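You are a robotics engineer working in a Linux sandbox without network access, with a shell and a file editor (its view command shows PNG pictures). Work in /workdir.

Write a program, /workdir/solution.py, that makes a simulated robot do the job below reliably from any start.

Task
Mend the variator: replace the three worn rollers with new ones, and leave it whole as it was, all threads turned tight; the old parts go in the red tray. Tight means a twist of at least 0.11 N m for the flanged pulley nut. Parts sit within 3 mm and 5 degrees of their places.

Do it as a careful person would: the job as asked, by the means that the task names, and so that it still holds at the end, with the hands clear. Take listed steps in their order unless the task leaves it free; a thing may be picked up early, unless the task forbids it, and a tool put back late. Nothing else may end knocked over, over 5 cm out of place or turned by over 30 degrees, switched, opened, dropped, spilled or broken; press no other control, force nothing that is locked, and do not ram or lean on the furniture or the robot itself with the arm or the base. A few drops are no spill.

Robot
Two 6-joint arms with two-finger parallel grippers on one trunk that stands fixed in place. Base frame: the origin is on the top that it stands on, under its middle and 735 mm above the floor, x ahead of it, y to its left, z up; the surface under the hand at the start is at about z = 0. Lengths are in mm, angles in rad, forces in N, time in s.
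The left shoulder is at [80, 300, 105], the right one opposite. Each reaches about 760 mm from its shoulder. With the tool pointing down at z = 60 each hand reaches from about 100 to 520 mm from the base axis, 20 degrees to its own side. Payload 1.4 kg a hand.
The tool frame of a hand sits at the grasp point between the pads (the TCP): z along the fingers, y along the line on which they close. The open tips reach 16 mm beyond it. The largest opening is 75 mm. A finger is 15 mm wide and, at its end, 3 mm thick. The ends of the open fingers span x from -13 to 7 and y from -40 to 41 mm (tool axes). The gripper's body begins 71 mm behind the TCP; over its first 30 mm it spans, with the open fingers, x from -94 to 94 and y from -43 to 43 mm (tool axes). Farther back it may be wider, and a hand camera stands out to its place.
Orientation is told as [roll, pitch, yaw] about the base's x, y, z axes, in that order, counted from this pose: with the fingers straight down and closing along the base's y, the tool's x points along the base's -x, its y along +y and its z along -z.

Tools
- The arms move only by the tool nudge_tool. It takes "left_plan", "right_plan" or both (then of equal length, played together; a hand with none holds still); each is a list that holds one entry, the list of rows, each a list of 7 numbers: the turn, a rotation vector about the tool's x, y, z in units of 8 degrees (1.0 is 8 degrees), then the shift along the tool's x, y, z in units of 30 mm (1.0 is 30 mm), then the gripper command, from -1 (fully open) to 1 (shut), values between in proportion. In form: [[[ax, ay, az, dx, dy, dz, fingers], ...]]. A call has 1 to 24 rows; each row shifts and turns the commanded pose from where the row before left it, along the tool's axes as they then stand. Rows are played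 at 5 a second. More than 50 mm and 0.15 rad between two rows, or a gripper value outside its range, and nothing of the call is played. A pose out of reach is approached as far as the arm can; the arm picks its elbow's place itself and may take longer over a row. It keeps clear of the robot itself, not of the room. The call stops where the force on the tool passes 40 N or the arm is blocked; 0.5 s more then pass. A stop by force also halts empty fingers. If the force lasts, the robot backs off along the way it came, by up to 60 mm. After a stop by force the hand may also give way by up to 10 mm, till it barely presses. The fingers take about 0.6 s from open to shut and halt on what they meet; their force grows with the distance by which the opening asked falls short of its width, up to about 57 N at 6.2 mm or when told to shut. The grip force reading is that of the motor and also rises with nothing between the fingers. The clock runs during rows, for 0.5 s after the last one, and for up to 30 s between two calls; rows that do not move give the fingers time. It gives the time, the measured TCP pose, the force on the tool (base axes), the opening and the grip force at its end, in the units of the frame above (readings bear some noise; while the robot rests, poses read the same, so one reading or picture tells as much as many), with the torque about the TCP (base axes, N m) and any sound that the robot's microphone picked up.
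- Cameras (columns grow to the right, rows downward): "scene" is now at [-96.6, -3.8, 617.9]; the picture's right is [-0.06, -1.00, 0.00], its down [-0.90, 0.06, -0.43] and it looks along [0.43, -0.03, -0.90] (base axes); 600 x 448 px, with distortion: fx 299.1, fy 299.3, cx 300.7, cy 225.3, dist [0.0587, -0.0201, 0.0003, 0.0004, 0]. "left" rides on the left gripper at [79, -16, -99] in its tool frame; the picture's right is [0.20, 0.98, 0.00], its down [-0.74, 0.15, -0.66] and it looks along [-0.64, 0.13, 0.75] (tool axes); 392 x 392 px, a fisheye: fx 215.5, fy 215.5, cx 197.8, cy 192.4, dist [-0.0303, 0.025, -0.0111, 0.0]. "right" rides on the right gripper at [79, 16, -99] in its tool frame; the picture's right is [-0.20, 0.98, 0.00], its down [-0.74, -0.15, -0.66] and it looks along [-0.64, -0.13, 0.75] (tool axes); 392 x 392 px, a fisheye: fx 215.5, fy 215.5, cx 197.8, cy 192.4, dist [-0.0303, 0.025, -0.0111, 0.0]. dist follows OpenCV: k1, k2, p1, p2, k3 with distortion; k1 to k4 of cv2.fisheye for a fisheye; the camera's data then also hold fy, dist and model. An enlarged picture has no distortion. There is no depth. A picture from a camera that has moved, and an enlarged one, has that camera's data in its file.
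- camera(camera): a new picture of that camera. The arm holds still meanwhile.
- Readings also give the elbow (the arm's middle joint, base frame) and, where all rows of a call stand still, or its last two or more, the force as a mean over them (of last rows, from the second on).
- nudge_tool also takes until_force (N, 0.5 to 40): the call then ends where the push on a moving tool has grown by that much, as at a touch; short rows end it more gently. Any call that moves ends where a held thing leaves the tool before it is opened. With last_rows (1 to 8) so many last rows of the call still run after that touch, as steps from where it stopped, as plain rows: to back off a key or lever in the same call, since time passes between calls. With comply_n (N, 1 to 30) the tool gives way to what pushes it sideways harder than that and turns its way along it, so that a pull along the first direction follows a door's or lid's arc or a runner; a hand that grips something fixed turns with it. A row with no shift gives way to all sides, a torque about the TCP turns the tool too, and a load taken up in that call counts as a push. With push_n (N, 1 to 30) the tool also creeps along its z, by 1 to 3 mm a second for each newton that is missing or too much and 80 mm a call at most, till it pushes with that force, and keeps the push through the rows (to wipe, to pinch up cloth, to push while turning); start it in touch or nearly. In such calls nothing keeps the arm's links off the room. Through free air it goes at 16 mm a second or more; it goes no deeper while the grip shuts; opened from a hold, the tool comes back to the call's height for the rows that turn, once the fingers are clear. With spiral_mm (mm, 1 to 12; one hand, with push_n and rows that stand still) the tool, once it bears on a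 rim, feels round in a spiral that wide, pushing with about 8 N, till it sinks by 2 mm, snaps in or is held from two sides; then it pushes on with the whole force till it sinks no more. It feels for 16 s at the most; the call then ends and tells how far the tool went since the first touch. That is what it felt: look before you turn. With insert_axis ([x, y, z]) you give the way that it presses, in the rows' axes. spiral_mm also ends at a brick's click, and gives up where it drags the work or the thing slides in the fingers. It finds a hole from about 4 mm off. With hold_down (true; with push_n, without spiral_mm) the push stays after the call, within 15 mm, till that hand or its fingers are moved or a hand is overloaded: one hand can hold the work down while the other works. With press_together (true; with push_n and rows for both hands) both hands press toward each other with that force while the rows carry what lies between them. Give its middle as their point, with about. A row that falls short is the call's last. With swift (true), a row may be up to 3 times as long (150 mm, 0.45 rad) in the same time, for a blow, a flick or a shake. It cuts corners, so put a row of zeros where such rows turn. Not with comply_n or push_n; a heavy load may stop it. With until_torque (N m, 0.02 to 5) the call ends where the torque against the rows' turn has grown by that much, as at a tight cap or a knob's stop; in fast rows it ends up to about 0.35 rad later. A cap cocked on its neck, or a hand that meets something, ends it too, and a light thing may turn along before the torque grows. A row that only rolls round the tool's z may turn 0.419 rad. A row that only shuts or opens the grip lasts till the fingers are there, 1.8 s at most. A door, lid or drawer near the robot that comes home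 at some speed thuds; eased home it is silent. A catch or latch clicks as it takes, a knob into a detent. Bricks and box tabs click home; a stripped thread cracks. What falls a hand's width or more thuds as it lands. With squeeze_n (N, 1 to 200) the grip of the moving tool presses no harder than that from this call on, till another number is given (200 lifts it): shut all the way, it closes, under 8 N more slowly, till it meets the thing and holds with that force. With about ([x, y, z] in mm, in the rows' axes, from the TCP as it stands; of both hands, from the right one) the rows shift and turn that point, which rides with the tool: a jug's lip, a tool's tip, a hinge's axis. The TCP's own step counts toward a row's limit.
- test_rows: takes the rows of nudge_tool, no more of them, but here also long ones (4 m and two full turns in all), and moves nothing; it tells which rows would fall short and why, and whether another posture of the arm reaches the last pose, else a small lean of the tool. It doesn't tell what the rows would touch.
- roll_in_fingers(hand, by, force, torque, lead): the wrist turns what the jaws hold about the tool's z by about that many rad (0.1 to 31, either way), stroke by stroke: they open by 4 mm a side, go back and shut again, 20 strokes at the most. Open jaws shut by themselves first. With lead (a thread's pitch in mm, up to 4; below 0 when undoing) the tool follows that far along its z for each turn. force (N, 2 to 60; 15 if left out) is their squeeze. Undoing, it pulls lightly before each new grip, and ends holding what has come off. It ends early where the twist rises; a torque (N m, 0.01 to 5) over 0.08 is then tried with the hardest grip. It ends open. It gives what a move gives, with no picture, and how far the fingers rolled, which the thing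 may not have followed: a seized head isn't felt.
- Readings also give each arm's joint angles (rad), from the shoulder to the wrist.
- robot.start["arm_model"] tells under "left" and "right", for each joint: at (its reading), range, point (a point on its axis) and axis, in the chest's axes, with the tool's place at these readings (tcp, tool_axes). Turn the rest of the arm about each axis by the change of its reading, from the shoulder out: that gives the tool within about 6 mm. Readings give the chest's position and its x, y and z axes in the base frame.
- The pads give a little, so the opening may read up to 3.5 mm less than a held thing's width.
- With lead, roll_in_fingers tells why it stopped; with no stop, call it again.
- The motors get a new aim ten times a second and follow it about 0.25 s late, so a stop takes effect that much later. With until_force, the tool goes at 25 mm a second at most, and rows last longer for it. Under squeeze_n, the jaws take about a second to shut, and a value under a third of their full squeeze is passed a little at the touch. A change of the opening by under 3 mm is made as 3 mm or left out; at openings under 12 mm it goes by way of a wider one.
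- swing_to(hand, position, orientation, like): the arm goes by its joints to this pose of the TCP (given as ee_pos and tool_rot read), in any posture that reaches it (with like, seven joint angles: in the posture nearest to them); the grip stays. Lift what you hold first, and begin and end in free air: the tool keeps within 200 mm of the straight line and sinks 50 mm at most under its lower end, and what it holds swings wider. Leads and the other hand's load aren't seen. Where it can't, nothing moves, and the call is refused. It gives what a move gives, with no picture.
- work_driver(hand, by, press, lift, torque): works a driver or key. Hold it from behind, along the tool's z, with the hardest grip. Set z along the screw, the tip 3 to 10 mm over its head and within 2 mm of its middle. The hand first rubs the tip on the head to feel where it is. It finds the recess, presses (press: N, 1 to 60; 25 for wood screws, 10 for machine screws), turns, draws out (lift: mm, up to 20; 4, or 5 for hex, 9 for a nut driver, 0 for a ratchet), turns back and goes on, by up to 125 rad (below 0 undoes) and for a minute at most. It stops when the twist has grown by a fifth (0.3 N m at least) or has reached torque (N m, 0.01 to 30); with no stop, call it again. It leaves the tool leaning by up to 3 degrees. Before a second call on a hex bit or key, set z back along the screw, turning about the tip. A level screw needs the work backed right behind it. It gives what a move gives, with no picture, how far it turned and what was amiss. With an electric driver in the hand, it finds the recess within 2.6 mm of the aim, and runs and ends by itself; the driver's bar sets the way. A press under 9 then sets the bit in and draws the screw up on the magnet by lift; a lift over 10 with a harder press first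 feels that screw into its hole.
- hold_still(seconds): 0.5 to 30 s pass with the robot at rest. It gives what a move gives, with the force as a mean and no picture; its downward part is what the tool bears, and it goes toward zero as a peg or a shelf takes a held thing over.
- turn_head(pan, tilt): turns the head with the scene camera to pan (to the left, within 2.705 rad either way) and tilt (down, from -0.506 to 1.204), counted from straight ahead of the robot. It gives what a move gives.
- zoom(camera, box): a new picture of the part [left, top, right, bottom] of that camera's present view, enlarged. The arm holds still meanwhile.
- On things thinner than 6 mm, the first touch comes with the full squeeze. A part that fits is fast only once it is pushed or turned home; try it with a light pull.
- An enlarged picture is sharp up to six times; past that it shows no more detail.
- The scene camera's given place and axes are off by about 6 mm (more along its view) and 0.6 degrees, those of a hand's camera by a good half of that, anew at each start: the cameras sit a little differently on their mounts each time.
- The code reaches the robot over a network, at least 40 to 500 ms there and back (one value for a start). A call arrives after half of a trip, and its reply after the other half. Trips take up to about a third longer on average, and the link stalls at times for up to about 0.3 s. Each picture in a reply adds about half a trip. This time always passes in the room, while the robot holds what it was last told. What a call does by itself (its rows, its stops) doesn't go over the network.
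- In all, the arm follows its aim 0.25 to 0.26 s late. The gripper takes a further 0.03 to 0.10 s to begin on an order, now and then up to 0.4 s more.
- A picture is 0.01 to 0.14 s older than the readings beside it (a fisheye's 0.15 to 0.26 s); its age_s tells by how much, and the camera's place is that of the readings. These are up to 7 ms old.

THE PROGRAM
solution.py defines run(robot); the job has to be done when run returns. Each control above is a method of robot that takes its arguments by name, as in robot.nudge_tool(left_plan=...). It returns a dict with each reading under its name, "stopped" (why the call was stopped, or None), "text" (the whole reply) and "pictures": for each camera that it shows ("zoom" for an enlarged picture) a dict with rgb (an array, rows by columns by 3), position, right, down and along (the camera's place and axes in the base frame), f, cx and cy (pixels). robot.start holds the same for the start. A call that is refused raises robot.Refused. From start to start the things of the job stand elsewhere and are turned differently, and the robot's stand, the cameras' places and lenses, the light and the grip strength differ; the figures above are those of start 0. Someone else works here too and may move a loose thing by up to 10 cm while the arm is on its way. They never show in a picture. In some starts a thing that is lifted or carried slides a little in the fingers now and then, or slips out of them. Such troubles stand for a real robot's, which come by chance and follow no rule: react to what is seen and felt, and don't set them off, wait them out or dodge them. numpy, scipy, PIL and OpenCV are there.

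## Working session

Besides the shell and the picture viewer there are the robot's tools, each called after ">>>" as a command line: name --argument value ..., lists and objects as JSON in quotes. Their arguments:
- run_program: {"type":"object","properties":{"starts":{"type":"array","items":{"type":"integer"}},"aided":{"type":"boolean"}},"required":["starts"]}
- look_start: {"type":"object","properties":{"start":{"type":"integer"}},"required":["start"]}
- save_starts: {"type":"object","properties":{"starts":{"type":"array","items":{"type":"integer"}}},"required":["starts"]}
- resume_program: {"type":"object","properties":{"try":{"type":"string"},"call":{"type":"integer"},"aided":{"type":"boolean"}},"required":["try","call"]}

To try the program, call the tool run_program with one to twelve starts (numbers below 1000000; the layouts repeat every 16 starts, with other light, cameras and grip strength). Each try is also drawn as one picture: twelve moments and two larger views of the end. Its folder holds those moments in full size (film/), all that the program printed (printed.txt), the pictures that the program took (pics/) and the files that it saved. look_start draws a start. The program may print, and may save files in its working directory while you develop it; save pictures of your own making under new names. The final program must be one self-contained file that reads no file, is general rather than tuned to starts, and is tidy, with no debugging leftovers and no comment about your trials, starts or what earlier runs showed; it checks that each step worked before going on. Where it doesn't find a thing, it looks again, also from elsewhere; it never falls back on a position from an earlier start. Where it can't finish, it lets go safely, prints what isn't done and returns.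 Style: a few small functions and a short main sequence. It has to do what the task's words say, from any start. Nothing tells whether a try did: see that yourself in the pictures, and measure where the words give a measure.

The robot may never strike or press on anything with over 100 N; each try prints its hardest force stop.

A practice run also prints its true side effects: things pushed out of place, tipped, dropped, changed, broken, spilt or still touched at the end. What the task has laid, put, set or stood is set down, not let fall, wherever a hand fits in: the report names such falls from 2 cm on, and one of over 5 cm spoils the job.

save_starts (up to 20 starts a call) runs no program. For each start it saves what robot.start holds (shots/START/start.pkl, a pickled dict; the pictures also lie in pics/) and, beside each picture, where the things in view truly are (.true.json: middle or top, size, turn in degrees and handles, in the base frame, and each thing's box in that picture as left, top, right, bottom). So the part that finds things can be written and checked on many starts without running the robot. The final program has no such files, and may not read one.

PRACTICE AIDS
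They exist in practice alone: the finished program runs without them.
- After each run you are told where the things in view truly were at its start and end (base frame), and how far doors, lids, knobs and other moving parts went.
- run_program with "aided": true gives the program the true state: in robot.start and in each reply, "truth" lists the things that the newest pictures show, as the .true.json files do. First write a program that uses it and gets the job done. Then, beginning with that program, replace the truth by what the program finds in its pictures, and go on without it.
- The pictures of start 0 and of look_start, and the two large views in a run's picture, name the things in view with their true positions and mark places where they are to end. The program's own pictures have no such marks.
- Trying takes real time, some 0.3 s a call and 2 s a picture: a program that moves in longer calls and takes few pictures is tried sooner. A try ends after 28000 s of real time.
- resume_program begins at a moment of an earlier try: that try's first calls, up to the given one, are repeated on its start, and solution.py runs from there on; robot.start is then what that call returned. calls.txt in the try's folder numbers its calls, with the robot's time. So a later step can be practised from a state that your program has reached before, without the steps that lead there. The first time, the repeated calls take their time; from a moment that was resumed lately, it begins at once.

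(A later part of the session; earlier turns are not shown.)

```bash
cd /workdir; ls -la . src dev; cat src/a_geom.py src/b_vision.py
```

```text
.:
total 40
drwxr-xr-x  8 agent agent 4096 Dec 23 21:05 .
drwxr-xr-x 22 root  root  4096 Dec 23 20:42 ..
drwxr-xr-x  3 agent agent 4096 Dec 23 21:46 dev
drwxr-xr-x  2 agent agent 4096 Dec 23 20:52 pics
drwxr-xr-x 13 agent agent 4096 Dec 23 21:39 runs
drwxr-xr-x 18 agent agent 4096 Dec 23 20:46 shots
-rw-r--r--  1 agent agent 1501 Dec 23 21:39 solution.py
drwxr-xr-x  2 agent agent 4096 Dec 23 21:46 src
drwxr-xr-x  3 agent agent 4096 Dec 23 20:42 start0

dev:
total 180
drwxr-xr-x 3 agent agent  4096 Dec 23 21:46 .
drwxr-xr-x 8 agent agent  4096 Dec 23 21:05 ..
drwxr-xr-x 2 agent agent  4096 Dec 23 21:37 __pycache__
-rw-r--r-- 1 agent agent  2046 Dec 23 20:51 base.py
-rw-r--r-- 1 agent agent   138 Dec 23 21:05 build.py
-rw-r--r-- 1 agent agent 51326 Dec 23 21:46 core.py
-rw-r--r-- 1 agent agent  4625 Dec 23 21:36 dv.py
-rw-r--r-- 1 agent agent  1654 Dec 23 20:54 fit.py
-rw-r--r-- 1 agent agent  1322 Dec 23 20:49 kin.py
-rw-r--r-- 1 agent agent  2424 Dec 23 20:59 loc.py
-rw-r--r-- 1 agent agent   636 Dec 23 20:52 mont.py
-rw-r--r-- 1 agent agent   299 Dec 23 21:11 rp.py
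-rw-r--r-- 1 agent agent   639 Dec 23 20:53 t1.py
-rw-r--r-- 1 agent agent   248 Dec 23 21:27 t10.py
-rw-r--r-- 1 agent agent  1187 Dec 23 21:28 t11.py
-rw-r--r-- 1 agent agent   302 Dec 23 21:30 t12.py
-rw-r--r-- 1 agent agent  1254 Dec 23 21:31 t13.py
-rw-r--r-- 1 agent agent   513 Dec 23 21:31 t14.py
-rw-r--r-- 1 agent agent  1376 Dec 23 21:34 t15.py
-rw-r--r-- 1 agent agent   877 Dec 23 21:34 t16.py
-rw-r--r-- 1 agent agent   795 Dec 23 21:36 t17.py
-rw-r--r-- 1 agent agent  1099 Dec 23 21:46 t18.py
-rw-r--r-- 1 agent agent  3584 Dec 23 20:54 t2.py
-rw-r--r-- 1 agent agent   572 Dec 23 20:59 t3.py
-rw-r--r-- 1 agent agent  2322 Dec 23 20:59 t4.py
-rw-r--r-- 1 agent agent  1470 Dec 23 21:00 t5.py
-rw-r--r-- 1 agent agent  1058 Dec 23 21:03 t6.py
-rw-r--r-- 1 agent agent   754 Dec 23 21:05 t7.py
-rw-r--r-- 1 agent agent  1438 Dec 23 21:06 t8.py
-rw-r--r-- 1 agent agent   384 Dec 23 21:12 t9.py
-rw-r--r-- 1 agent agent   649 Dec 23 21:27 views.py
-rw-r--r-- 1 agent agent  3128 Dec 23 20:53 vis.py

src:
total 64
drwxr-xr-x 2 agent agent  4096 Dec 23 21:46 .
drwxr-xr-x 8 agent agent  4096 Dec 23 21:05 ..
-rw-r--r-- 1 agent agent  2560 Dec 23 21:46 a_geom.py
-rw-r--r-- 1 agent agent 11669 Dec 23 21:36 b_vision.py
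-rw-r--r-- 1 agent agent 11586 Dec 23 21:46 c_hand.py
-rw-r--r-- 1 agent agent  7839 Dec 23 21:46 d_scene.py
-rw-r--r-- 1 agent agent  8033 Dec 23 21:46 e_job.py
-rw-r--r-- 1 agent agent  9639 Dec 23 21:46 f_rollers.py
"""Mends a scooter variator: nut and ramp plate off, worn rollers out, new ones in, plate and nut back on.

Lengths are in mm and angles in rad; poses are 4 x 4 matrices. The arms' readings are some millimetres and degrees
off, so each hand keeps an estimate of its error, which it renews whenever its camera sees the variator.
"""
import itertools
from collections import namedtuple

import cv2
import numpy as np
from scipy.ndimage import map_coordinates
from scipy.spatial.transform import Rotation

UP = np.array([0., 0., 1.])
DOWN = np.diag([-1., 1., -1.])
TIP = 16.


class Mishap(Exception):
    """A try has failed; the step may look again and start anew."""


class Trouble(Exception):
    """A step has failed for good."""


# ---------------------------------------------------------------- poses

def turn(vector):
    return cv2.Rodrigues(np.asarray(vector, float))[0]


def pose(position=(0, 0, 0), rotation=np.eye(3)):
    T = np.eye(4)
    T[:3, :3], T[:3, 3] = rotation, position
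    return T


def upright(position, yaw=0.):
    return pose(position, turn(yaw * UP))


def hand_pose(point, yaw, pitch=0., lean=0., short=0.):
    """The tool's pose with the fingertips this short of a point; pitch is about the line on which they close."""
    return pose(point, turn(yaw * UP) @ turn([0, pitch, 0]) @ DOWN @ turn([lean, 0, 0])) @ pose([0, 0, -TIP - short])


def place(T, points):
    return np.asarray(points, float) @ T[:3, :3].T + T[:3, 3]


def moved(T, step):
    """T shifted by step[:3] and turned on the spot by step[3:], both in the base's axes."""
    step = np.r_[step, np.zeros(6 - len(step))]
    return pose(T[:3, 3] + step[:3], turn(step[3:]) @ T[:3, :3])


def step_to(A, B):
    return np.r_[B[:3, 3] - A[:3, 3], Rotation.from_matrix(B[:3, :3] @ A[:3, :3].T).as_rotvec()]


def carried(offset):
    """The matrix that takes a small step of a body at one point to its step at another point, offset from it."""
    M = np.eye(6)
    M[:3, 3:] = np.cross(np.eye(3), offset).T
    return M


def wrap(angle, period=2 * np.pi):
    return (angle + period / 2) % period - period / 2


def heading(vector):
    return np.arctan2(vector[1], vector[0])


def apart(a, b):
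    """The distance between points as seen from above."""
    return np.linalg.norm(np.asarray(a)[..., :2] - np.asarray(b)[..., :2], axis=-1)


def flat(angle):
    return np.array([np.cos(angle), np.sin(angle), 0.])


def spread(*sigmas):
    return np.diag(np.square(sigmas))


def grid(*ranges):
    return np.array(list(itertools.product(*ranges)), float)


# ---------------------------------------------------------------- shapes
# A shape is a list of convex parts, each covering those before it: (corners, colour, sign). The sign tells whether
# the part shows more (1) or less (-1) of the colour than what lies around it, or either (0); a part without a colour
# only covers. A shape may also be a function that gives such a list for the place from which it is seen.

def drum(radius, *heights, at=(0, 0), sides=48):
    angles = np.arange(sides) * 2 * np.pi / sides
    return np.array([[at[0] + radius * np.cos(a), at[1] + radius * np.sin(a), z] for z in heights for a in angles])


def fingers(opening):
    """The corners of the two fingers' ends and of their roots, in the tool's frame."""
    end = [(x, y, z) for x, z in ((6.3, 15.5), (4.5, 16), (-5.1, 16)) for y in (0.15, 3)]
    knee = [(x, y, -9) for x in (7.5, -25.3) for y in (0.15, 6.5)]
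    root = [(x, y, -64) for x in (11, -62) for y in (0.15, 28)]
    return [(np.array(part) + [0, opening / 2, 0]) * [1, side, 1] for part in (end + knee, knee + root) for side in (-1, 1)]


def around(count, parts):
    """The parts, repeated evenly round the z axis."""
    return [(place(upright((0, 0, 0), k * 2 * np.pi / count), corners), colour, sign)
            for corners, colour, sign in parts for k in range(count)]


def roller(eye, colour='green', sign=1):
    """A roller about its middle, with its axis along z."""
    end = np.sign(eye[2]) * 7.5
    body = np.vstack([drum(9.97, -6.6, 6.6, sides=32), drum(9.2, -7.4, 7.4, sides=32)])
    return [(body, colour, sign)] + [(drum(6.9, end, sides=24), colour, -sign)] * int(abs(eye[2]) > 25)


CHANNEL_R, CHANNEL_Z, PLATE_Z, NUT_Z, SHAFT_Z, PITCH = 29.5, 70., 77., 101., 114., 1.25
LYING = pose(rotation=turn([np.pi / 2, 0, 0]))
BOLTS = [(drum(5.3, 10, 12.4, at=at, sides=12), 'blue', -1) for at in grid((-59, 59), (-59, 59))]
BODY = [(grid((-70, 70), (-70, 70), (0, 8)), 'blue', 1), *BOLTS, (drum(57.5, 32), None, 0),
        (drum(57.5, 57.3), 'light', 1), (drum(50.85, 73.25), 'light', 1)]
SHAFT = [(drum(11, 70, 88), None, 0), (drum(7, 88, SHAFT_Z), None, 0)]
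COVERED = [*BODY, (drum(47.7, 79.4), None, 0), (drum(14, 90, 115), None, 0)]
WALLS = [(place(upright((0, 0, 0), np.pi / 6), grid((20, 45), (8.7 * side, 10.9 * side), [69.5])), 'light', 0)
         for side in (-1, 1)]
RIBS = [*around(6, WALLS), *SHAFT]
POSTS = [*around(3, [(grid((40, 48), (-1.75, 1.75), (74, 87)), 'light', 0)]), *SHAFT]
NUT = [(drum(13.6, 0.3, 2), 'gold', 1), (drum(10.97, 2, 14, sides=6), 'gold', 1), (drum(6.2, 14), 'gold', -1)]
GUIDE = np.vstack([grid((39, 47.7), [3], (0, 6.2)), grid((39, 47.7), [6], [6.2]), [(39, 6, 5), (47.7, 6, 2.4)]])
PLATE = [(drum(47.6, 0.3, 2.4), 'blue', 1), (drum(14, 12, 24), None, 0),
         *around(3, [(grid((39, 49), (-3.1, 3.1), [4]), 'blue', -1)]),
         *around(3, [(GUIDE * [1, side, 1], 'light', 0) for side in (-1, 1)])]


# ---------------------------------------------------------------- pictures

def signed(sign, values):
    return sign * values if sign else np.abs(values)


class View:
    """An enlarged picture, the pose of its camera, and the parts that hide things in it."""

    def __init__(self, picture, camera, covers=()):
        self.camera, self.covers = camera, list(covers)
        self.f, self.middle = picture['f'], np.array([picture['cx'], picture['cy']])
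        r, g, b = cv2.GaussianBlur(picture['rgb'].astype(np.float32), (0, 0), 0.7).transpose(2, 0, 1)
        self.colours = dict(light=(r + g + b) / 3, blue=b - r, gold=(r + g) / 2 - b, green=g - (r + b) / 2,
                            red=r - (g + b) / 2, warm=r)
        self.size = np.array(r.shape[::-1])

    def project(self, points):
        seen = (points - self.camera[:3, 3]) @ self.camera[:3, :3]
        return self.f * seen[..., :2] / np.maximum(seen[..., 2:], 1) + self.middle

    def point_at(self, pixel, height):
        ray = self.camera[:3, :3] @ np.r_[(np.asarray(pixel) - self.middle) / self.f, 1]
        return self.camera[:3, 3] + ray * (height - self.camera[2, 3]) / min(ray[2], -0.01)

    def sample(self, colour, pixels):
        return map_coordinates(self.colours[colour], [pixels[..., 1], pixels[..., 0]], order=1, mode='nearest')

    def share(self, colour, points):
        pixels = self.project(points)
        return self.sample(colour, pixels) / (self.sample('light', pixels) + 8)

    def shows(self, points, covers=()):
        """Which of the points are in the picture and not behind a cover."""
        hidden = np.zeros(self.size[::-1], np.uint8)
        for cover in [*self.covers, *covers]:
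            cv2.fillConvexPoly(hidden, self.hull(cover)[1].round().astype(np.int32), 1)
        pixels = self.project(points)
        return self.holds(pixels) & (map_coordinates(hidden, [pixels[..., 1], pixels[..., 0]], order=0) == 0)

    def holds(self, pixels, margin=3):
        return ((pixels >= margin) & (pixels < self.size - 1 - margin)).all(-1)

    def hull(self, corners):
        pixels = self.project(corners).clip(-2e4, 2e4)
        order = cv2.convexHull(pixels.astype(np.float32), returnPoints=False)[:, 0]
        return corners[order], pixels[order]

    def outline(self, shape, T, spacing=5):
        """The shape's visible edges: for each part its points, their outward pixel normals, colour and sign."""
        hidden, edges = np.zeros(self.size[::-1], np.uint8), []
        shape = shape(place(np.linalg.inv(T), self.camera[:3, 3])) if callable(shape) else shape
        parts = [(place(T, corners), colour, sign) for corners, colour, sign in shape]
        for corners, colour, sign in reversed(parts + [(cover, None, 0) for cover in self.covers]):
            ends, pixels = self.hull(corners)
            if colour:
                sides = np.roll(pixels, -1, 0) - pixels
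                run = np.r_[0, np.cumsum(np.linalg.norm(sides, axis=1))]
                at = np.interp(np.arange(0.5, run[-1], max(spacing, run[-1] / 400)), run, np.arange(len(run)))
                k = at.astype(int)
                points = ends[k] + (at - k)[:, None] * (np.roll(ends, -1, 0) - ends)[k]
                normals = sides[k][:, ::-1] * [1, -1] / np.diff(run)[k, None]
                u = self.project(points)
                free = self.holds(u)
                free[free] = hidden[tuple(u[free].round().astype(int).T[::-1])] == 0
                edges.append((points[free], normals[free], colour, sign))
            cv2.fillConvexPoly(hidden, pixels.round().astype(np.int32), 1)
            cv2.polylines(hidden, [pixels.round().astype(np.int32)], True, 1, 4)
        return edges

    def contrast(self, colour, pixels, normals, gap):
        inner, outer = pixels - gap * normals, pixels + gap * normals
        level = (self.sample('light', inner) + self.sample('light', outer)) / 2 + 15
        return (self.sample(colour, inner) - self.sample(colour, outer)) / level

    def scores(self, shape, T, steps=np.zeros((1, 6)), gap=2.):
        """How well the shape's edges show, from -1 to 1, with T moved by each of the small steps."""
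        marks = []
        for points, normals, colour, sign in self.outline(shape, T, 3 + gap):
            shifted = points + steps[:, None, :3] + np.cross(steps[:, None, 3:], points - T[:3, 3])
            marks.append(np.tanh(3 * signed(sign, self.contrast(colour, self.project(shifted), normals, gap))))
        marks = np.concatenate(marks, 1)
        return marks.sum(1) / max(marks.shape[1], 10)

    def find(self, shape, guesses, doubt, tries=4):
        """Seeks the shape around the guesses, as far as their covariance allows. Gives what fit gives."""
        steps = np.random.default_rng(0).multivariate_normal(np.zeros(6), 2 * doubt, 300 + 2000 // len(guesses))
        steps[0] = 0
        middle = guesses[0][:3, 3]
        gap = np.clip(0.3 * self.project(middle + steps[:, :3]).std(0).max(), 2, 14)
        marks = np.array([self.scores(shape, T, steps, gap) for T in guesses])
        reaches = [reach for reach in (18, 12, 8, 5) if reach < 2 * gap] + [3, 3, 2, 2]
        fits = [self.fit(shape, guesses[k], doubt, moved(guesses[k], steps[j]), reaches)
                for k, j in zip(*np.unravel_index(np.argsort(-marks, None)[:tries], marks.shape))]
        return max(fits, key=lambda fit: fit[2])

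    def match(self, shape, T, reach):
        """Seeks each edge point of the shape within reach pixels: points, normals, pixels found, how many sought."""
        offsets = np.arange(-reach - 0.5, reach + 0.6, 0.5)
        found, sought = [], 0
        for points, normals, colour, sign in self.outline(shape, T):
            line = self.project(points)[:, None] + offsets[:, None] * normals[:, None]
            rise = signed(sign, self.sample(colour, line - 0.5 * normals[:, None])
                          - self.sample(colour, line + 0.5 * normals[:, None]))
            k = np.argmax(rise * np.exp(-0.5 * (offsets / reach) ** 2), 1).clip(1, len(offsets) - 2)
            i = np.arange(len(k))
            before, peak, after = rise[i, k - 1], rise[i, k], rise[i, k + 1]
            fine = 0.25 * np.clip((before - after) / np.minimum(before - 2 * peak + after, -1e-6), -2, 2)
            pixels = line[i, k] + fine[:, None] * normals
            good = signed(sign, self.contrast(colour, pixels, normals, 1.5)) > 0.07
            good &= peak >= 0.9 * np.maximum(before, after)
            found.append((points[good], normals[good], pixels[good]))
            sought += len(points)
        return *map(np.concatenate, zip(*found)), sought

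    def fit(self, shape, guess, doubt, start=None, reaches=(8, 5, 3, 2, 2)):
        """Lays the shape onto its edges, given a guess with its covariance: pose, covariance, share of edges met."""
        T, prior = guess if start is None else start, np.linalg.inv(doubt)
        tiny = np.array([0.05] * 3 + [5e-4] * 3)
        for reach in reaches:
            points, normals, pixels, sought = self.match(shape, T, reach)
            own = place(np.linalg.inv(T), points)

            def misses(T):
                return ((self.project(place(T, own)) - pixels) * normals).sum(1)

            for _ in range(4):
                miss = misses(T)
                slope = np.array([misses(moved(T, step)) - miss for step in np.diag(tiny)]).T / tiny
                weight = 1 / (1 + (miss / max(0.4, reach / 5)) ** 2) / max(0.7, reach / 3) ** 2
                firmness = slope.T * weight @ slope + prior
                T = moved(T, np.linalg.solve(firmness, prior @ step_to(T, guess) - slope.T * weight @ miss))
        return T, np.linalg.inv(firmness), np.sum(np.abs(misses(T)) < 0.8 + self.f / 2000) / max(sought, 20)


def lens_pose(picture):
    axes = np.array([picture['right'], picture['down'], picture['along']], float).T
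    return pose(picture['position'], Rotation.from_matrix(axes).as_matrix())


def enlarge(robot, name, camera, points):
    """An enlarged picture of the part of a camera's view that holds the points."""
    lens = robot.start['pictures'][name]
    seen = place(np.linalg.inv(camera), points)
    off = np.linalg.norm(seen[:, :2], axis=1, keepdims=True) + 1e-9
    angle = np.arctan2(off, seen[:, 2:])
    radius = angle if lens.get('model') == 'fisheye' else np.tan(np.minimum(angle, 1.3))
    size = np.array(lens['rgb'].shape[1::-1])
    pixels = (lens['f'] * radius * seen[:, :2] / off + [lens['cx'], lens['cy']]).clip(0, size)
    extent = size * np.clip(max(np.ptp(pixels, axis=0) / size), 1 / 6, 1)
    corner = ((pixels.min(0) + pixels.max(0) - extent) / 2).clip(0, size - extent)
    return robot.zoom(camera=name, box=[int(v) for v in (*corner, *(corner + extent))])['pictures']['zoom']
```

```bash
cd /workdir; cat src/c_hand.py src/d_scene.py
```

```text
# ---------------------------------------------------------------- hands

class Hand:
    """One arm with its gripper and camera. All poses given to it and by it are true ones, as far as it knows."""

    JOINTS = [0, 1, 3, 4, 5, 6]
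    PLAY = np.radians([0.2, 0.15, 0.2, 0.3, 0.3, 0.3])
    STICKING = np.radians([0.08, 0.48, 0.32, 0.2, 0.15, 0.14])  # how far a joint's aim must lead for it to move

    def __init__(self, robot, side):
        self.robot, self.side, self.reply, self.grip = robot, side, robot.start, -1.
        model, chest = robot.start['arm_model'][side], np.array(robot.start['chest position'])
        self.axes, self.pivots, self.rest, self.limits = (np.array(model[key])[self.JOINTS]
                                                          for key in ('axis', 'point', 'at', 'range'))
        self.pivots += chest
        self.home, self.lead = self.reading, np.zeros(6)
        self.load, self.held = 0., []  # the width and the corners of what it holds
        self.mount = np.linalg.inv(self.reading) @ lens_pose(robot.start['pictures'][side])
        # The error's terms: joint offsets, sag, play, the tool's own offset, and that of the whole bench.
        self.error = np.zeros(30)
        self.doubt = spread(*np.radians([1, 1, 1, 1.5, 2.5, 3.5]), *np.radians([0, 1, 5, 10, 5, 0]) / 1000, *self.PLAY,
                            1, 1, 1, *[0.007] * 3, 4, 4, 2, 0.005, 0.005, 0.012)

    def tell(self, name):
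        return np.array(self.reply[f'{self.side}_{name}'], float)

    @property
    def reading(self):
        return pose(self.tell('ee_pos'), Rotation.from_euler('xyz', self.tell('tool_rot')).as_matrix() @ DOWN)

    @property
    def joints(self):
        return self.tell('joint angles')[self.JOINTS]

    @property
    def opening(self):
        return float(self.tell('gripper_width'))

    @property
    def pose(self):
        return moved(self.reading, self.error_terms(self.joints) @ self.error)

    def bearing(self, point):
        return heading(point - self.pivots[0])

    def chain(self, joints):
        """The tool's pose at these joint angles, and its step for a turn of each joint."""
        T, axes, pivots = np.eye(4), [], []
        for axis, pivot, angle in zip(self.axes, self.pivots, joints - self.rest):
            axes.append(T[:3, :3] @ axis)
            pivots.append(place(T, pivot))
            R = turn(axis * angle)
            T = T @ pose(pivot - R @ pivot, R)
        T = T @ self.home
        return T, np.c_[np.cross(axes, T[:3, 3] - np.array(pivots)), axes].T

    def error_terms(self, joints):
        T, J = self.chain(joints)
        lever = (carried(T[:3, :3] @ [-44, 0, -90]) @ J)[2]
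        return np.hstack([J, J * lever, J, np.kron(np.eye(2), T[:3, :3]), carried(T[:3, 3] - [250, 0, 0])])

    def solve(self, T):
        """The joint readings that bring the tool to T, and how far they stay from their limits (below 0: out of reach)."""
        bearing = self.bearing(T[:3, 3])
        roll = wrap(heading(T[:3, 1]) - np.pi / 2 - bearing)
        joints = np.array([bearing * self.axes[0, 2], 0.3, 1.5, 1.3, np.pi / 2, roll * self.axes[5, 2]])
        for _ in range(25):
            at, J = self.chain(joints)
            miss = step_to(moved(at, self.error_terms(joints) @ self.error), T)
            change = np.linalg.lstsq(J, miss, rcond=None)[0]
            joints = joints + change / max(1, np.abs(change).max() / 0.4)
            if np.abs(change).max() < 2e-4:
                return joints, min(np.min(joints - self.limits[:, 0]), np.min(self.limits[:, 1] - joints))
        return joints, -1.

    def reaches(self, *poses, slack=0.03):
        return all(self.solve(T)[1] > slack for T in poses)

    def leaned(self, T):
        """T, with the fingers leaning away from the shoulder if the wrist cannot bend far enough for it."""
        for _ in range(30):
            joints, slack = self.solve(T)
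            if joints[3] < self.limits[3, 1] - 0.02 and slack > -1:
                break
            T = moved(T, np.r_[0, 0, 0, -0.02 * flat(self.bearing(T[:3, 3]) + np.pi / 2)])
        return T

    def call(self, name, **arguments):
        before = self.joints
        self.reply = getattr(self.robot, name)(**arguments)
        change = np.linalg.norm(self.joints - before)
        keep = np.ones(30)
        keep[12:18] = np.exp(-change / 0.6)
        self.error *= keep
        self.doubt *= np.outer(keep, keep)
        self.doubt[12:18, 12:18] += spread(*self.PLAY) * (1 - keep[12] ** 2 + min(0.1, change * 20))
        if self.load and self.opening < self.load - 5:
            self.load, self.held = 0., []
            raise Mishap(f'something slipped out of the {self.side} hand')
        return self.reply['stopped']

    def rows(self, aims):
        steps = [step_to(np.eye(4), np.linalg.inv(A) @ B) for A, B in itertools.pairwise(aims)]
        return [[*map(float, np.r_[step[3:] / np.radians(8), step[:3] / 30]), float(self.grip)] for step in steps]

    def play(self, aims, **options):
        """Plays the steps between these aims and a row of rest. Tells why it was stopped, if it was."""
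        rows = self.rows([*aims, aims[-1]])
        for first in range(0, len(rows), 24):
            if stopped := self.call('nudge_tool', **{f'{self.side}_plan': [rows[first:first + 24]]}, **options):
                return stopped
        return None

    def follow(self, poses, pace=30., swing=0.138, **options):
        """Moves by as much as lies between these poses, one after the other, by pace mm and swing rad a row at most."""
        way = [self.solve(poses[0])[0]]
        for A, B in itertools.pairwise(poses):
            whole = step_to(A, B)
            count = int(max(np.linalg.norm(whole[:3]) / pace, np.linalg.norm(whole[3:]) / swing)) + 1
            way += [self.solve(moved(A, whole * (k + 1) / count))[0] for k in range(count)]
        aims = [self.chain(way[0] + self.lead)[0]]
        for before, after in itertools.pairwise(way):
            self.lead = np.clip(self.lead + 5 * (after - before), -self.STICKING, self.STICKING)
            aims.append(self.chain(after + self.lead)[0])
        stopped = self.play(aims, **options)
        if stopped and not options:
            raise Mishap(f'the {self.side} arm was stopped: {stopped}')
        return stopped

    def lift(self, height, pace=8.):
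        self.follow([self.pose, self.leaned(moved(self.pose, height * UP))], pace)

    def go(self, T, within=np.inf, pace=8.):
        """Moves straight to T and goes on correcting till it is that near. Gives the distance that is left."""
        for share in (1, 0.9, 0.8, 0.7, 0.7):
            self.follow([self.pose, moved(self.pose, share * step_to(self.pose, T))], pace)
            miss = step_to(self.pose, T) - carried(TIP * UP)[:, 3:] @ step_to(self.pose, T)[3:] * [1, 1, 1, 0, 0, 0]
            if np.linalg.norm(miss * [1, 1, 0.6, 25, 25, 25]) < within:
                break
        return np.linalg.norm(miss[:3])

    def aloft(self, T):
        """T at the travelling height, well away from the mast and from the arm's own foot."""
        at = np.r_[T[:2, 3], max(T[2, 3], 155)]
        for centre, radius in ((np.zeros(3), 150), (self.pivots[0], 195)) * 3:
            at += max(0, radius - apart(at, centre)) * flat(heading(at - centre))
        return self.leaned(pose(at, T[:3, :3]))

    def route(self, start, end):
        """The poses on the way up from start, across and down to end."""
        ends = [self.aloft(T) for T in (start, end)]
        first, last = (self.solve(T)[0] for T in ends)
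        count = int(max(np.abs(last - first).max() / 0.26, apart(ends[0][:3, 3], ends[1][:3, 3]) / 64)) + 1
        across = []
        for part in np.linspace(0, 1, count + 1)[1:-1]:
            joints = first + part * (last - first)
            turned = moved(self.chain(joints)[0], self.error_terms(joints) @ self.error)
            across.append(self.aloft(pose(ends[0][:3, 3] * (1 - part) + ends[1][:3, 3] * part, turned[:3, :3])))
        up, down = (self.leaned(moved(T, max(0, 95 - T[2, 3]) * UP)) for T in (start, end))
        return [start, up, ends[0], *across, ends[1], down, self.leaned(end)]

    def travel(self, T):
        self.follow(self.route(self.pose, T), 33)

    def allows(self, T):
        """Whether the arm can travel to T and move a little there without meeting the robot itself."""
        if not self.reaches(T, moved(T, 20 * UP)):
            return False
        way = self.route(self.pose, T) + [moved(T, 5 * flat(angle)) for angle in np.arange(4) * np.pi / 2]
        aims = [self.chain(self.solve(P)[0])[0] for P in way[:1] + way[1:][-24:]]
        return 'every row is in reach' in self.robot.test_rows(**{f'{self.side}_plan': [self.rows(aims)]})

    def open_to(self, width):
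        self.load, self.held, self.grip = 0., [], 1 - 2 * min(width, 75) / 75
        self.play([pose()])

    def take(self, width, force=40):
        """Shuts the fingers on a thing of this width."""
        self.grip = 1.
        self.play([pose()], squeeze_n=force)
        if abs(self.opening - width) > 2.5:
            raise Mishap(f'the {self.side} fingers shut to {self.opening} mm, not {width}')
        self.load = self.opening

    def look(self, points):
        T = self.pose
        picture = enlarge(self.robot, self.side, T @ self.mount, points)
        return View(picture, T @ self.mount, [place(T, part) for part in fingers(self.opening) + self.held])

    def locate(self, shape, radius, guesses, doubt, least=0.4):
        """The pose of a thing of this radius near the guesses, from a new picture."""
        margin = radius + 2.5 * np.sqrt(doubt.diagonal()[:3].max())
        view = self.look(guesses[0][:3, 3] + np.vstack([drum(margin, 0, sides=8), drum(12, -10, 16, sides=4)]))
        T, _, met = view.find(shape, guesses, doubt)
        self.met = met
        if met < least:
            raise Mishap(f'the {self.side} camera does not show the part where it should be')
        return T

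    def find_fingers(self):
        """Learns where the camera sits from where it shows the open fingertips."""
        parts = fingers(self.opening)
        shape = [(part, 'warm', -1) for part in parts[:2]] + [(part, None, 0) for part in parts[2:]]
        view = View(enlarge(self.robot, self.side, self.mount, grid((25, -20), (-55, 55), [TIP])), self.mount)
        T, _, met = view.find(shape, [pose()], spread(3.5, 3.5, 3.5, 1e-4, 1e-4, 1e-4))
        if met > 0.6:
            self.mount = np.linalg.inv(T) @ self.mount
        return met > 0.6

    def sight(self, shape, T, also=np.zeros((0, 3))):
        """Looks at a shape whose pose is known and learns the arm's error from it. Gives the view, or None."""
        view = self.look(np.vstack([place(T, drum(82, 0, sides=8)), place(T, drum(58, 95, sides=8)), also]))
        slope = -carried(T[:3, 3] - self.pose[:3, 3]) @ self.error_terms(self.joints)
        doubt = slope @ self.doubt @ slope.T + spread(*[0.05] * 3, *[3e-4] * 3)
        seen, left, met = view.find(shape, [T], doubt)
        self.met = met
        if met < 0.4:
            return None
        gain = self.doubt @ slope.T @ np.linalg.inv(doubt)
        self.doubt = self.doubt - gain @ (doubt - left) @ gain.T
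        back, true = T @ np.linalg.inv(seen), T @ np.linalg.inv(seen) @ self.pose
        for _ in range(2):
            self.error = self.error - gain @ carried(T[:3, 3] - true[:3, 3]) @ step_to(self.pose, true)
        view.camera, view.covers = back @ view.camera, [place(back, cover) for cover in view.covers]
        return view


# ---------------------------------------------------------------- the bench as the head sees it

CELL = 3.


def head_view(robot, camera, points):
    return View(enlarge(robot, 'scene', camera, points), camera)


def find_variator(robot):
    """The variator's pose and the true pose of the head's camera, or None."""
    camera = lens_pose(robot.camera(camera='scene')['pictures']['scene'])
    view = head_view(robot, camera, grid((40, 520), (-330, 330), [0]))
    steps = grid(np.arange(-140, 190, 5), np.arange(-260, 260, 5), *[[0]] * 4)
    turns = [upright([250, 0, 0], yaw) for yaw in np.radians(np.arange(-45, 45, 6))]
    marks = np.array([view.scores(COVERED, T, steps, 4) for T in turns])
    k, j = np.unravel_index(marks.argmax(), marks.shape)
    rough = moved(turns[k], steps[j])
    view = head_view(robot, camera, place(rough, drum(115, 0, 90, sides=8)))
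    seen, _, met = view.find(COVERED, [rough], spread(6, 6, 4, 0.008, 0.008, 0.06))
    if met < 0.5:
        return None
    # The variator stands upright on the table, so what is seen of its height and tilt is the camera's error.
    off = carried(camera[:3, 3] - seen[:3, 3])
    doubt = np.linalg.inv(off) @ spread(3.5, 3.5, 4.5, 0.006, 0.006, 0.006) @ np.linalg.inv(off).T
    tilt = step_to(upright([*seen[:2, 3], 0], heading(seen[:3, 0])), seen)[2:5]
    true = moved(seen, -doubt[:, 2:5] @ np.linalg.solve(doubt[2:5, 2:5], tilt))
    variator = upright([*true[:2, 3], 0], heading(true[:3, 0]))
    return variator, variator @ np.linalg.inv(seen) @ camera


def cells(low, high, height=0.):
    """A level grid of points between two corners."""
    steps = [np.arange(a, b, CELL) for a, b in zip(low[:2], high[:2])]
    return np.dstack(np.meshgrid(*steps, [height], indexing='ij'))


def depth_in(mask):
    """For each cell of a grid, how far it lies inside the mask."""
    return CELL * cv2.distanceTransform(mask.astype(np.uint8), cv2.DIST_L2, 5).clip(0, 1000)


def tray_spot(view, points):
    """The point with the most red around it, and how far that reaches."""
    room = depth_in(np.pad(view.shows(points) & (view.share('red', points) > 0.8), 1))[1:-1, 1:-1]
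    best = np.unravel_index(cv2.GaussianBlur(room, (0, 0), 1.5).argmax(), room.shape)
    return points[best], room[best]


def green_spots(view, variator):
    """Where the picture shows green things of a roller's size outside the variator, the plainest first."""
    green = view.colours['green'] > 0.25 * (view.colours['light'] + 8)
    count, labels, stats, middles = cv2.connectedComponentsWithStats(
        cv2.morphologyEx(green.astype(np.uint8), cv2.MORPH_CLOSE, np.ones((3, 3))))
    spots = []
    for area, middle in zip(stats[1:, cv2.CC_STAT_AREA], middles[1:]):
        at = view.point_at(middle, 12)
        size = area * (((at - view.camera[:3, 3]) @ view.camera[:3, 2]) / view.f) ** 2
        on_wood = np.mean(view.share('blue', at + drum(24, 0)) < -0.2) > 0.25
        inside = apart(view.point_at(middle, CHANNEL_Z), variator[:3, 3]) < 46
        if not inside and size > (60 if on_wood else 200) and apart(at, (0, 0)) < 560:
            spots.append((min(size, 250), at))
    return [at for _, at in sorted(spots, key=lambda spot: -spot[0])]


def hand_points(opening):
    """Points all over the fingers, the gripper's body and its camera, in the tool's frame."""
    between = [a + share * (b - a) for part in fingers(opening) for a, b in itertools.combinations(part, 2)
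               for share in (0, 0.25, 0.5, 0.75, 1)]
    body = grid(np.linspace(-94, 30, 13), np.linspace(-43, 43, 9), (-71, -100))
    return np.vstack([np.unique(np.round(between), axis=0), body, grid((62, 78, 94), (-30, -10, 10, 30), (-78, -110))])


class Bench:
    """The two hands and what is known of the things before them."""

    def __init__(self, robot):
        self.robot, self.hands = robot, [Hand(robot, side) for side in ('left', 'right')]
        self.ready, self.away, self.parked, self.shape, self.posts = set(), set(), {}, COVERED, None
        for pan, tilt in (robot.start['head pan, tilt'], (0, 1.05), (0.3, 1.1), (-0.3, 1.1)):
            if not np.allclose((pan, tilt), robot.start['head pan, tilt']):
                robot.turn_head(pan=pan, tilt=tilt)
            if found := find_variator(robot):
                break
        else:
            raise Trouble('the variator was not found')
        self.variator, self.eye = found
        self.axis = self.variator[:3, 3]
        self.main = min(self.hands, key=lambda hand: apart(hand.pivots[0], self.axis))
        self.table = cells((0, -420), (560, 420))

    def survey(self):
        """Maps from the head's picture how much bare table lies round each point, and how high things may stand."""
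        view = head_view(self.robot, self.eye, grid((30, 480), (-380, 380), [0]))
        light = np.log(view.sample('light', view.project(self.table)) + 8)
        tones = cv2.GaussianBlur(np.dstack([view.share(c, self.table) for c in ('blue', 'green')] + [light]), (0, 0), 1)
        blue, green, light = np.abs(tones - np.median(tones[20:120, 70:-70], (0, 1))).transpose(2, 0, 1)
        wood = (blue < 0.2) & (green < 0.11) & view.shows(self.table)
        bare = wood & (green < 0.037) & (light < 0.7)
        low = wood | (green > 0.2)
        self.room = depth_in(bare)
        self.heights = np.where(bare, 0, np.where(low, 25, np.maximum(55, 1.5 * depth_in(~low))))
        self.heights[~view.shows(self.table, [place(self.variator, np.vstack([drum(100, 0), drum(55, 100)]))])] = 0
        return view

    def clearance(self, points):
        """How far these points stay from the variator."""
        posts = [] if self.posts is None else [(self.axis + 44 * flat(self.posts + k * 2 * np.pi / 3), 4, 89) for k in range(3)]
        solids = [(self.axis, radius, top) for radius, top in ((57.5, 57.5), (51, 69.5), (11, 88), (7, SHAFT_Z))]
        return min(np.maximum(apart(points, at) - radius, points[:, 2] - top).min() for at, radius, top in solids + posts)

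    def crowding(self, points):
        """The share of these points that may lie within other things."""
        i, j = ((points[:, :2] - self.table[0, 0, :2]) / CELL).round().astype(int).clip(0, np.array(self.room.shape) - 1).T
        return np.mean(points[:, 2] < self.heights[i, j] + 5)

    def rest(self, *hands):
        for hand in self.away & set(hands):
            hand.travel(hand.home)
            self.away.remove(hand)

    def use(self, hand):
        """Gives the bench to this hand. The first time, it learns its errors from three views of the variator."""
        self.rest(*set(self.hands) - {hand})
        self.away.add(hand)
        if hand not in self.ready:
            for angle in (0, 1.2, -1.2):
                hand.travel(hand_pose(self.axis + 142 * UP, hand.bearing(self.axis) + angle))
                if angle == 0 and not hand.find_fingers():
                    raise Mishap(f'the {hand.side} camera does not show the fingers')
                self.sight(hand)
            self.ready.add(hand)
        return hand

    def sight(self, hand):
        for _ in range(2):
            if view := hand.sight(self.shape, self.variator):
                return view
        raise Mishap(f'the {hand.side} camera does not show the variator')

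    def free_spots(self, radius, near):
        """Points of the table with bare room for a thing of this radius, the roomiest and nearest first."""
        points, room = self.table[::4, ::4].reshape(-1, 3), self.room[::4, ::4].ravel()
        cost = 0.15 * apart(points, near) - np.minimum(room, radius + 30)
        usable = (room > radius + 6) & (apart(points, (0, 0)) > 125) & (points[:, 0] > 50) & (points[:, 0] < 400)
        for hand in self.hands:
            usable &= apart(points, hand.pivots[0]) > 160
        return points[usable][np.argsort(cost[usable])]
```

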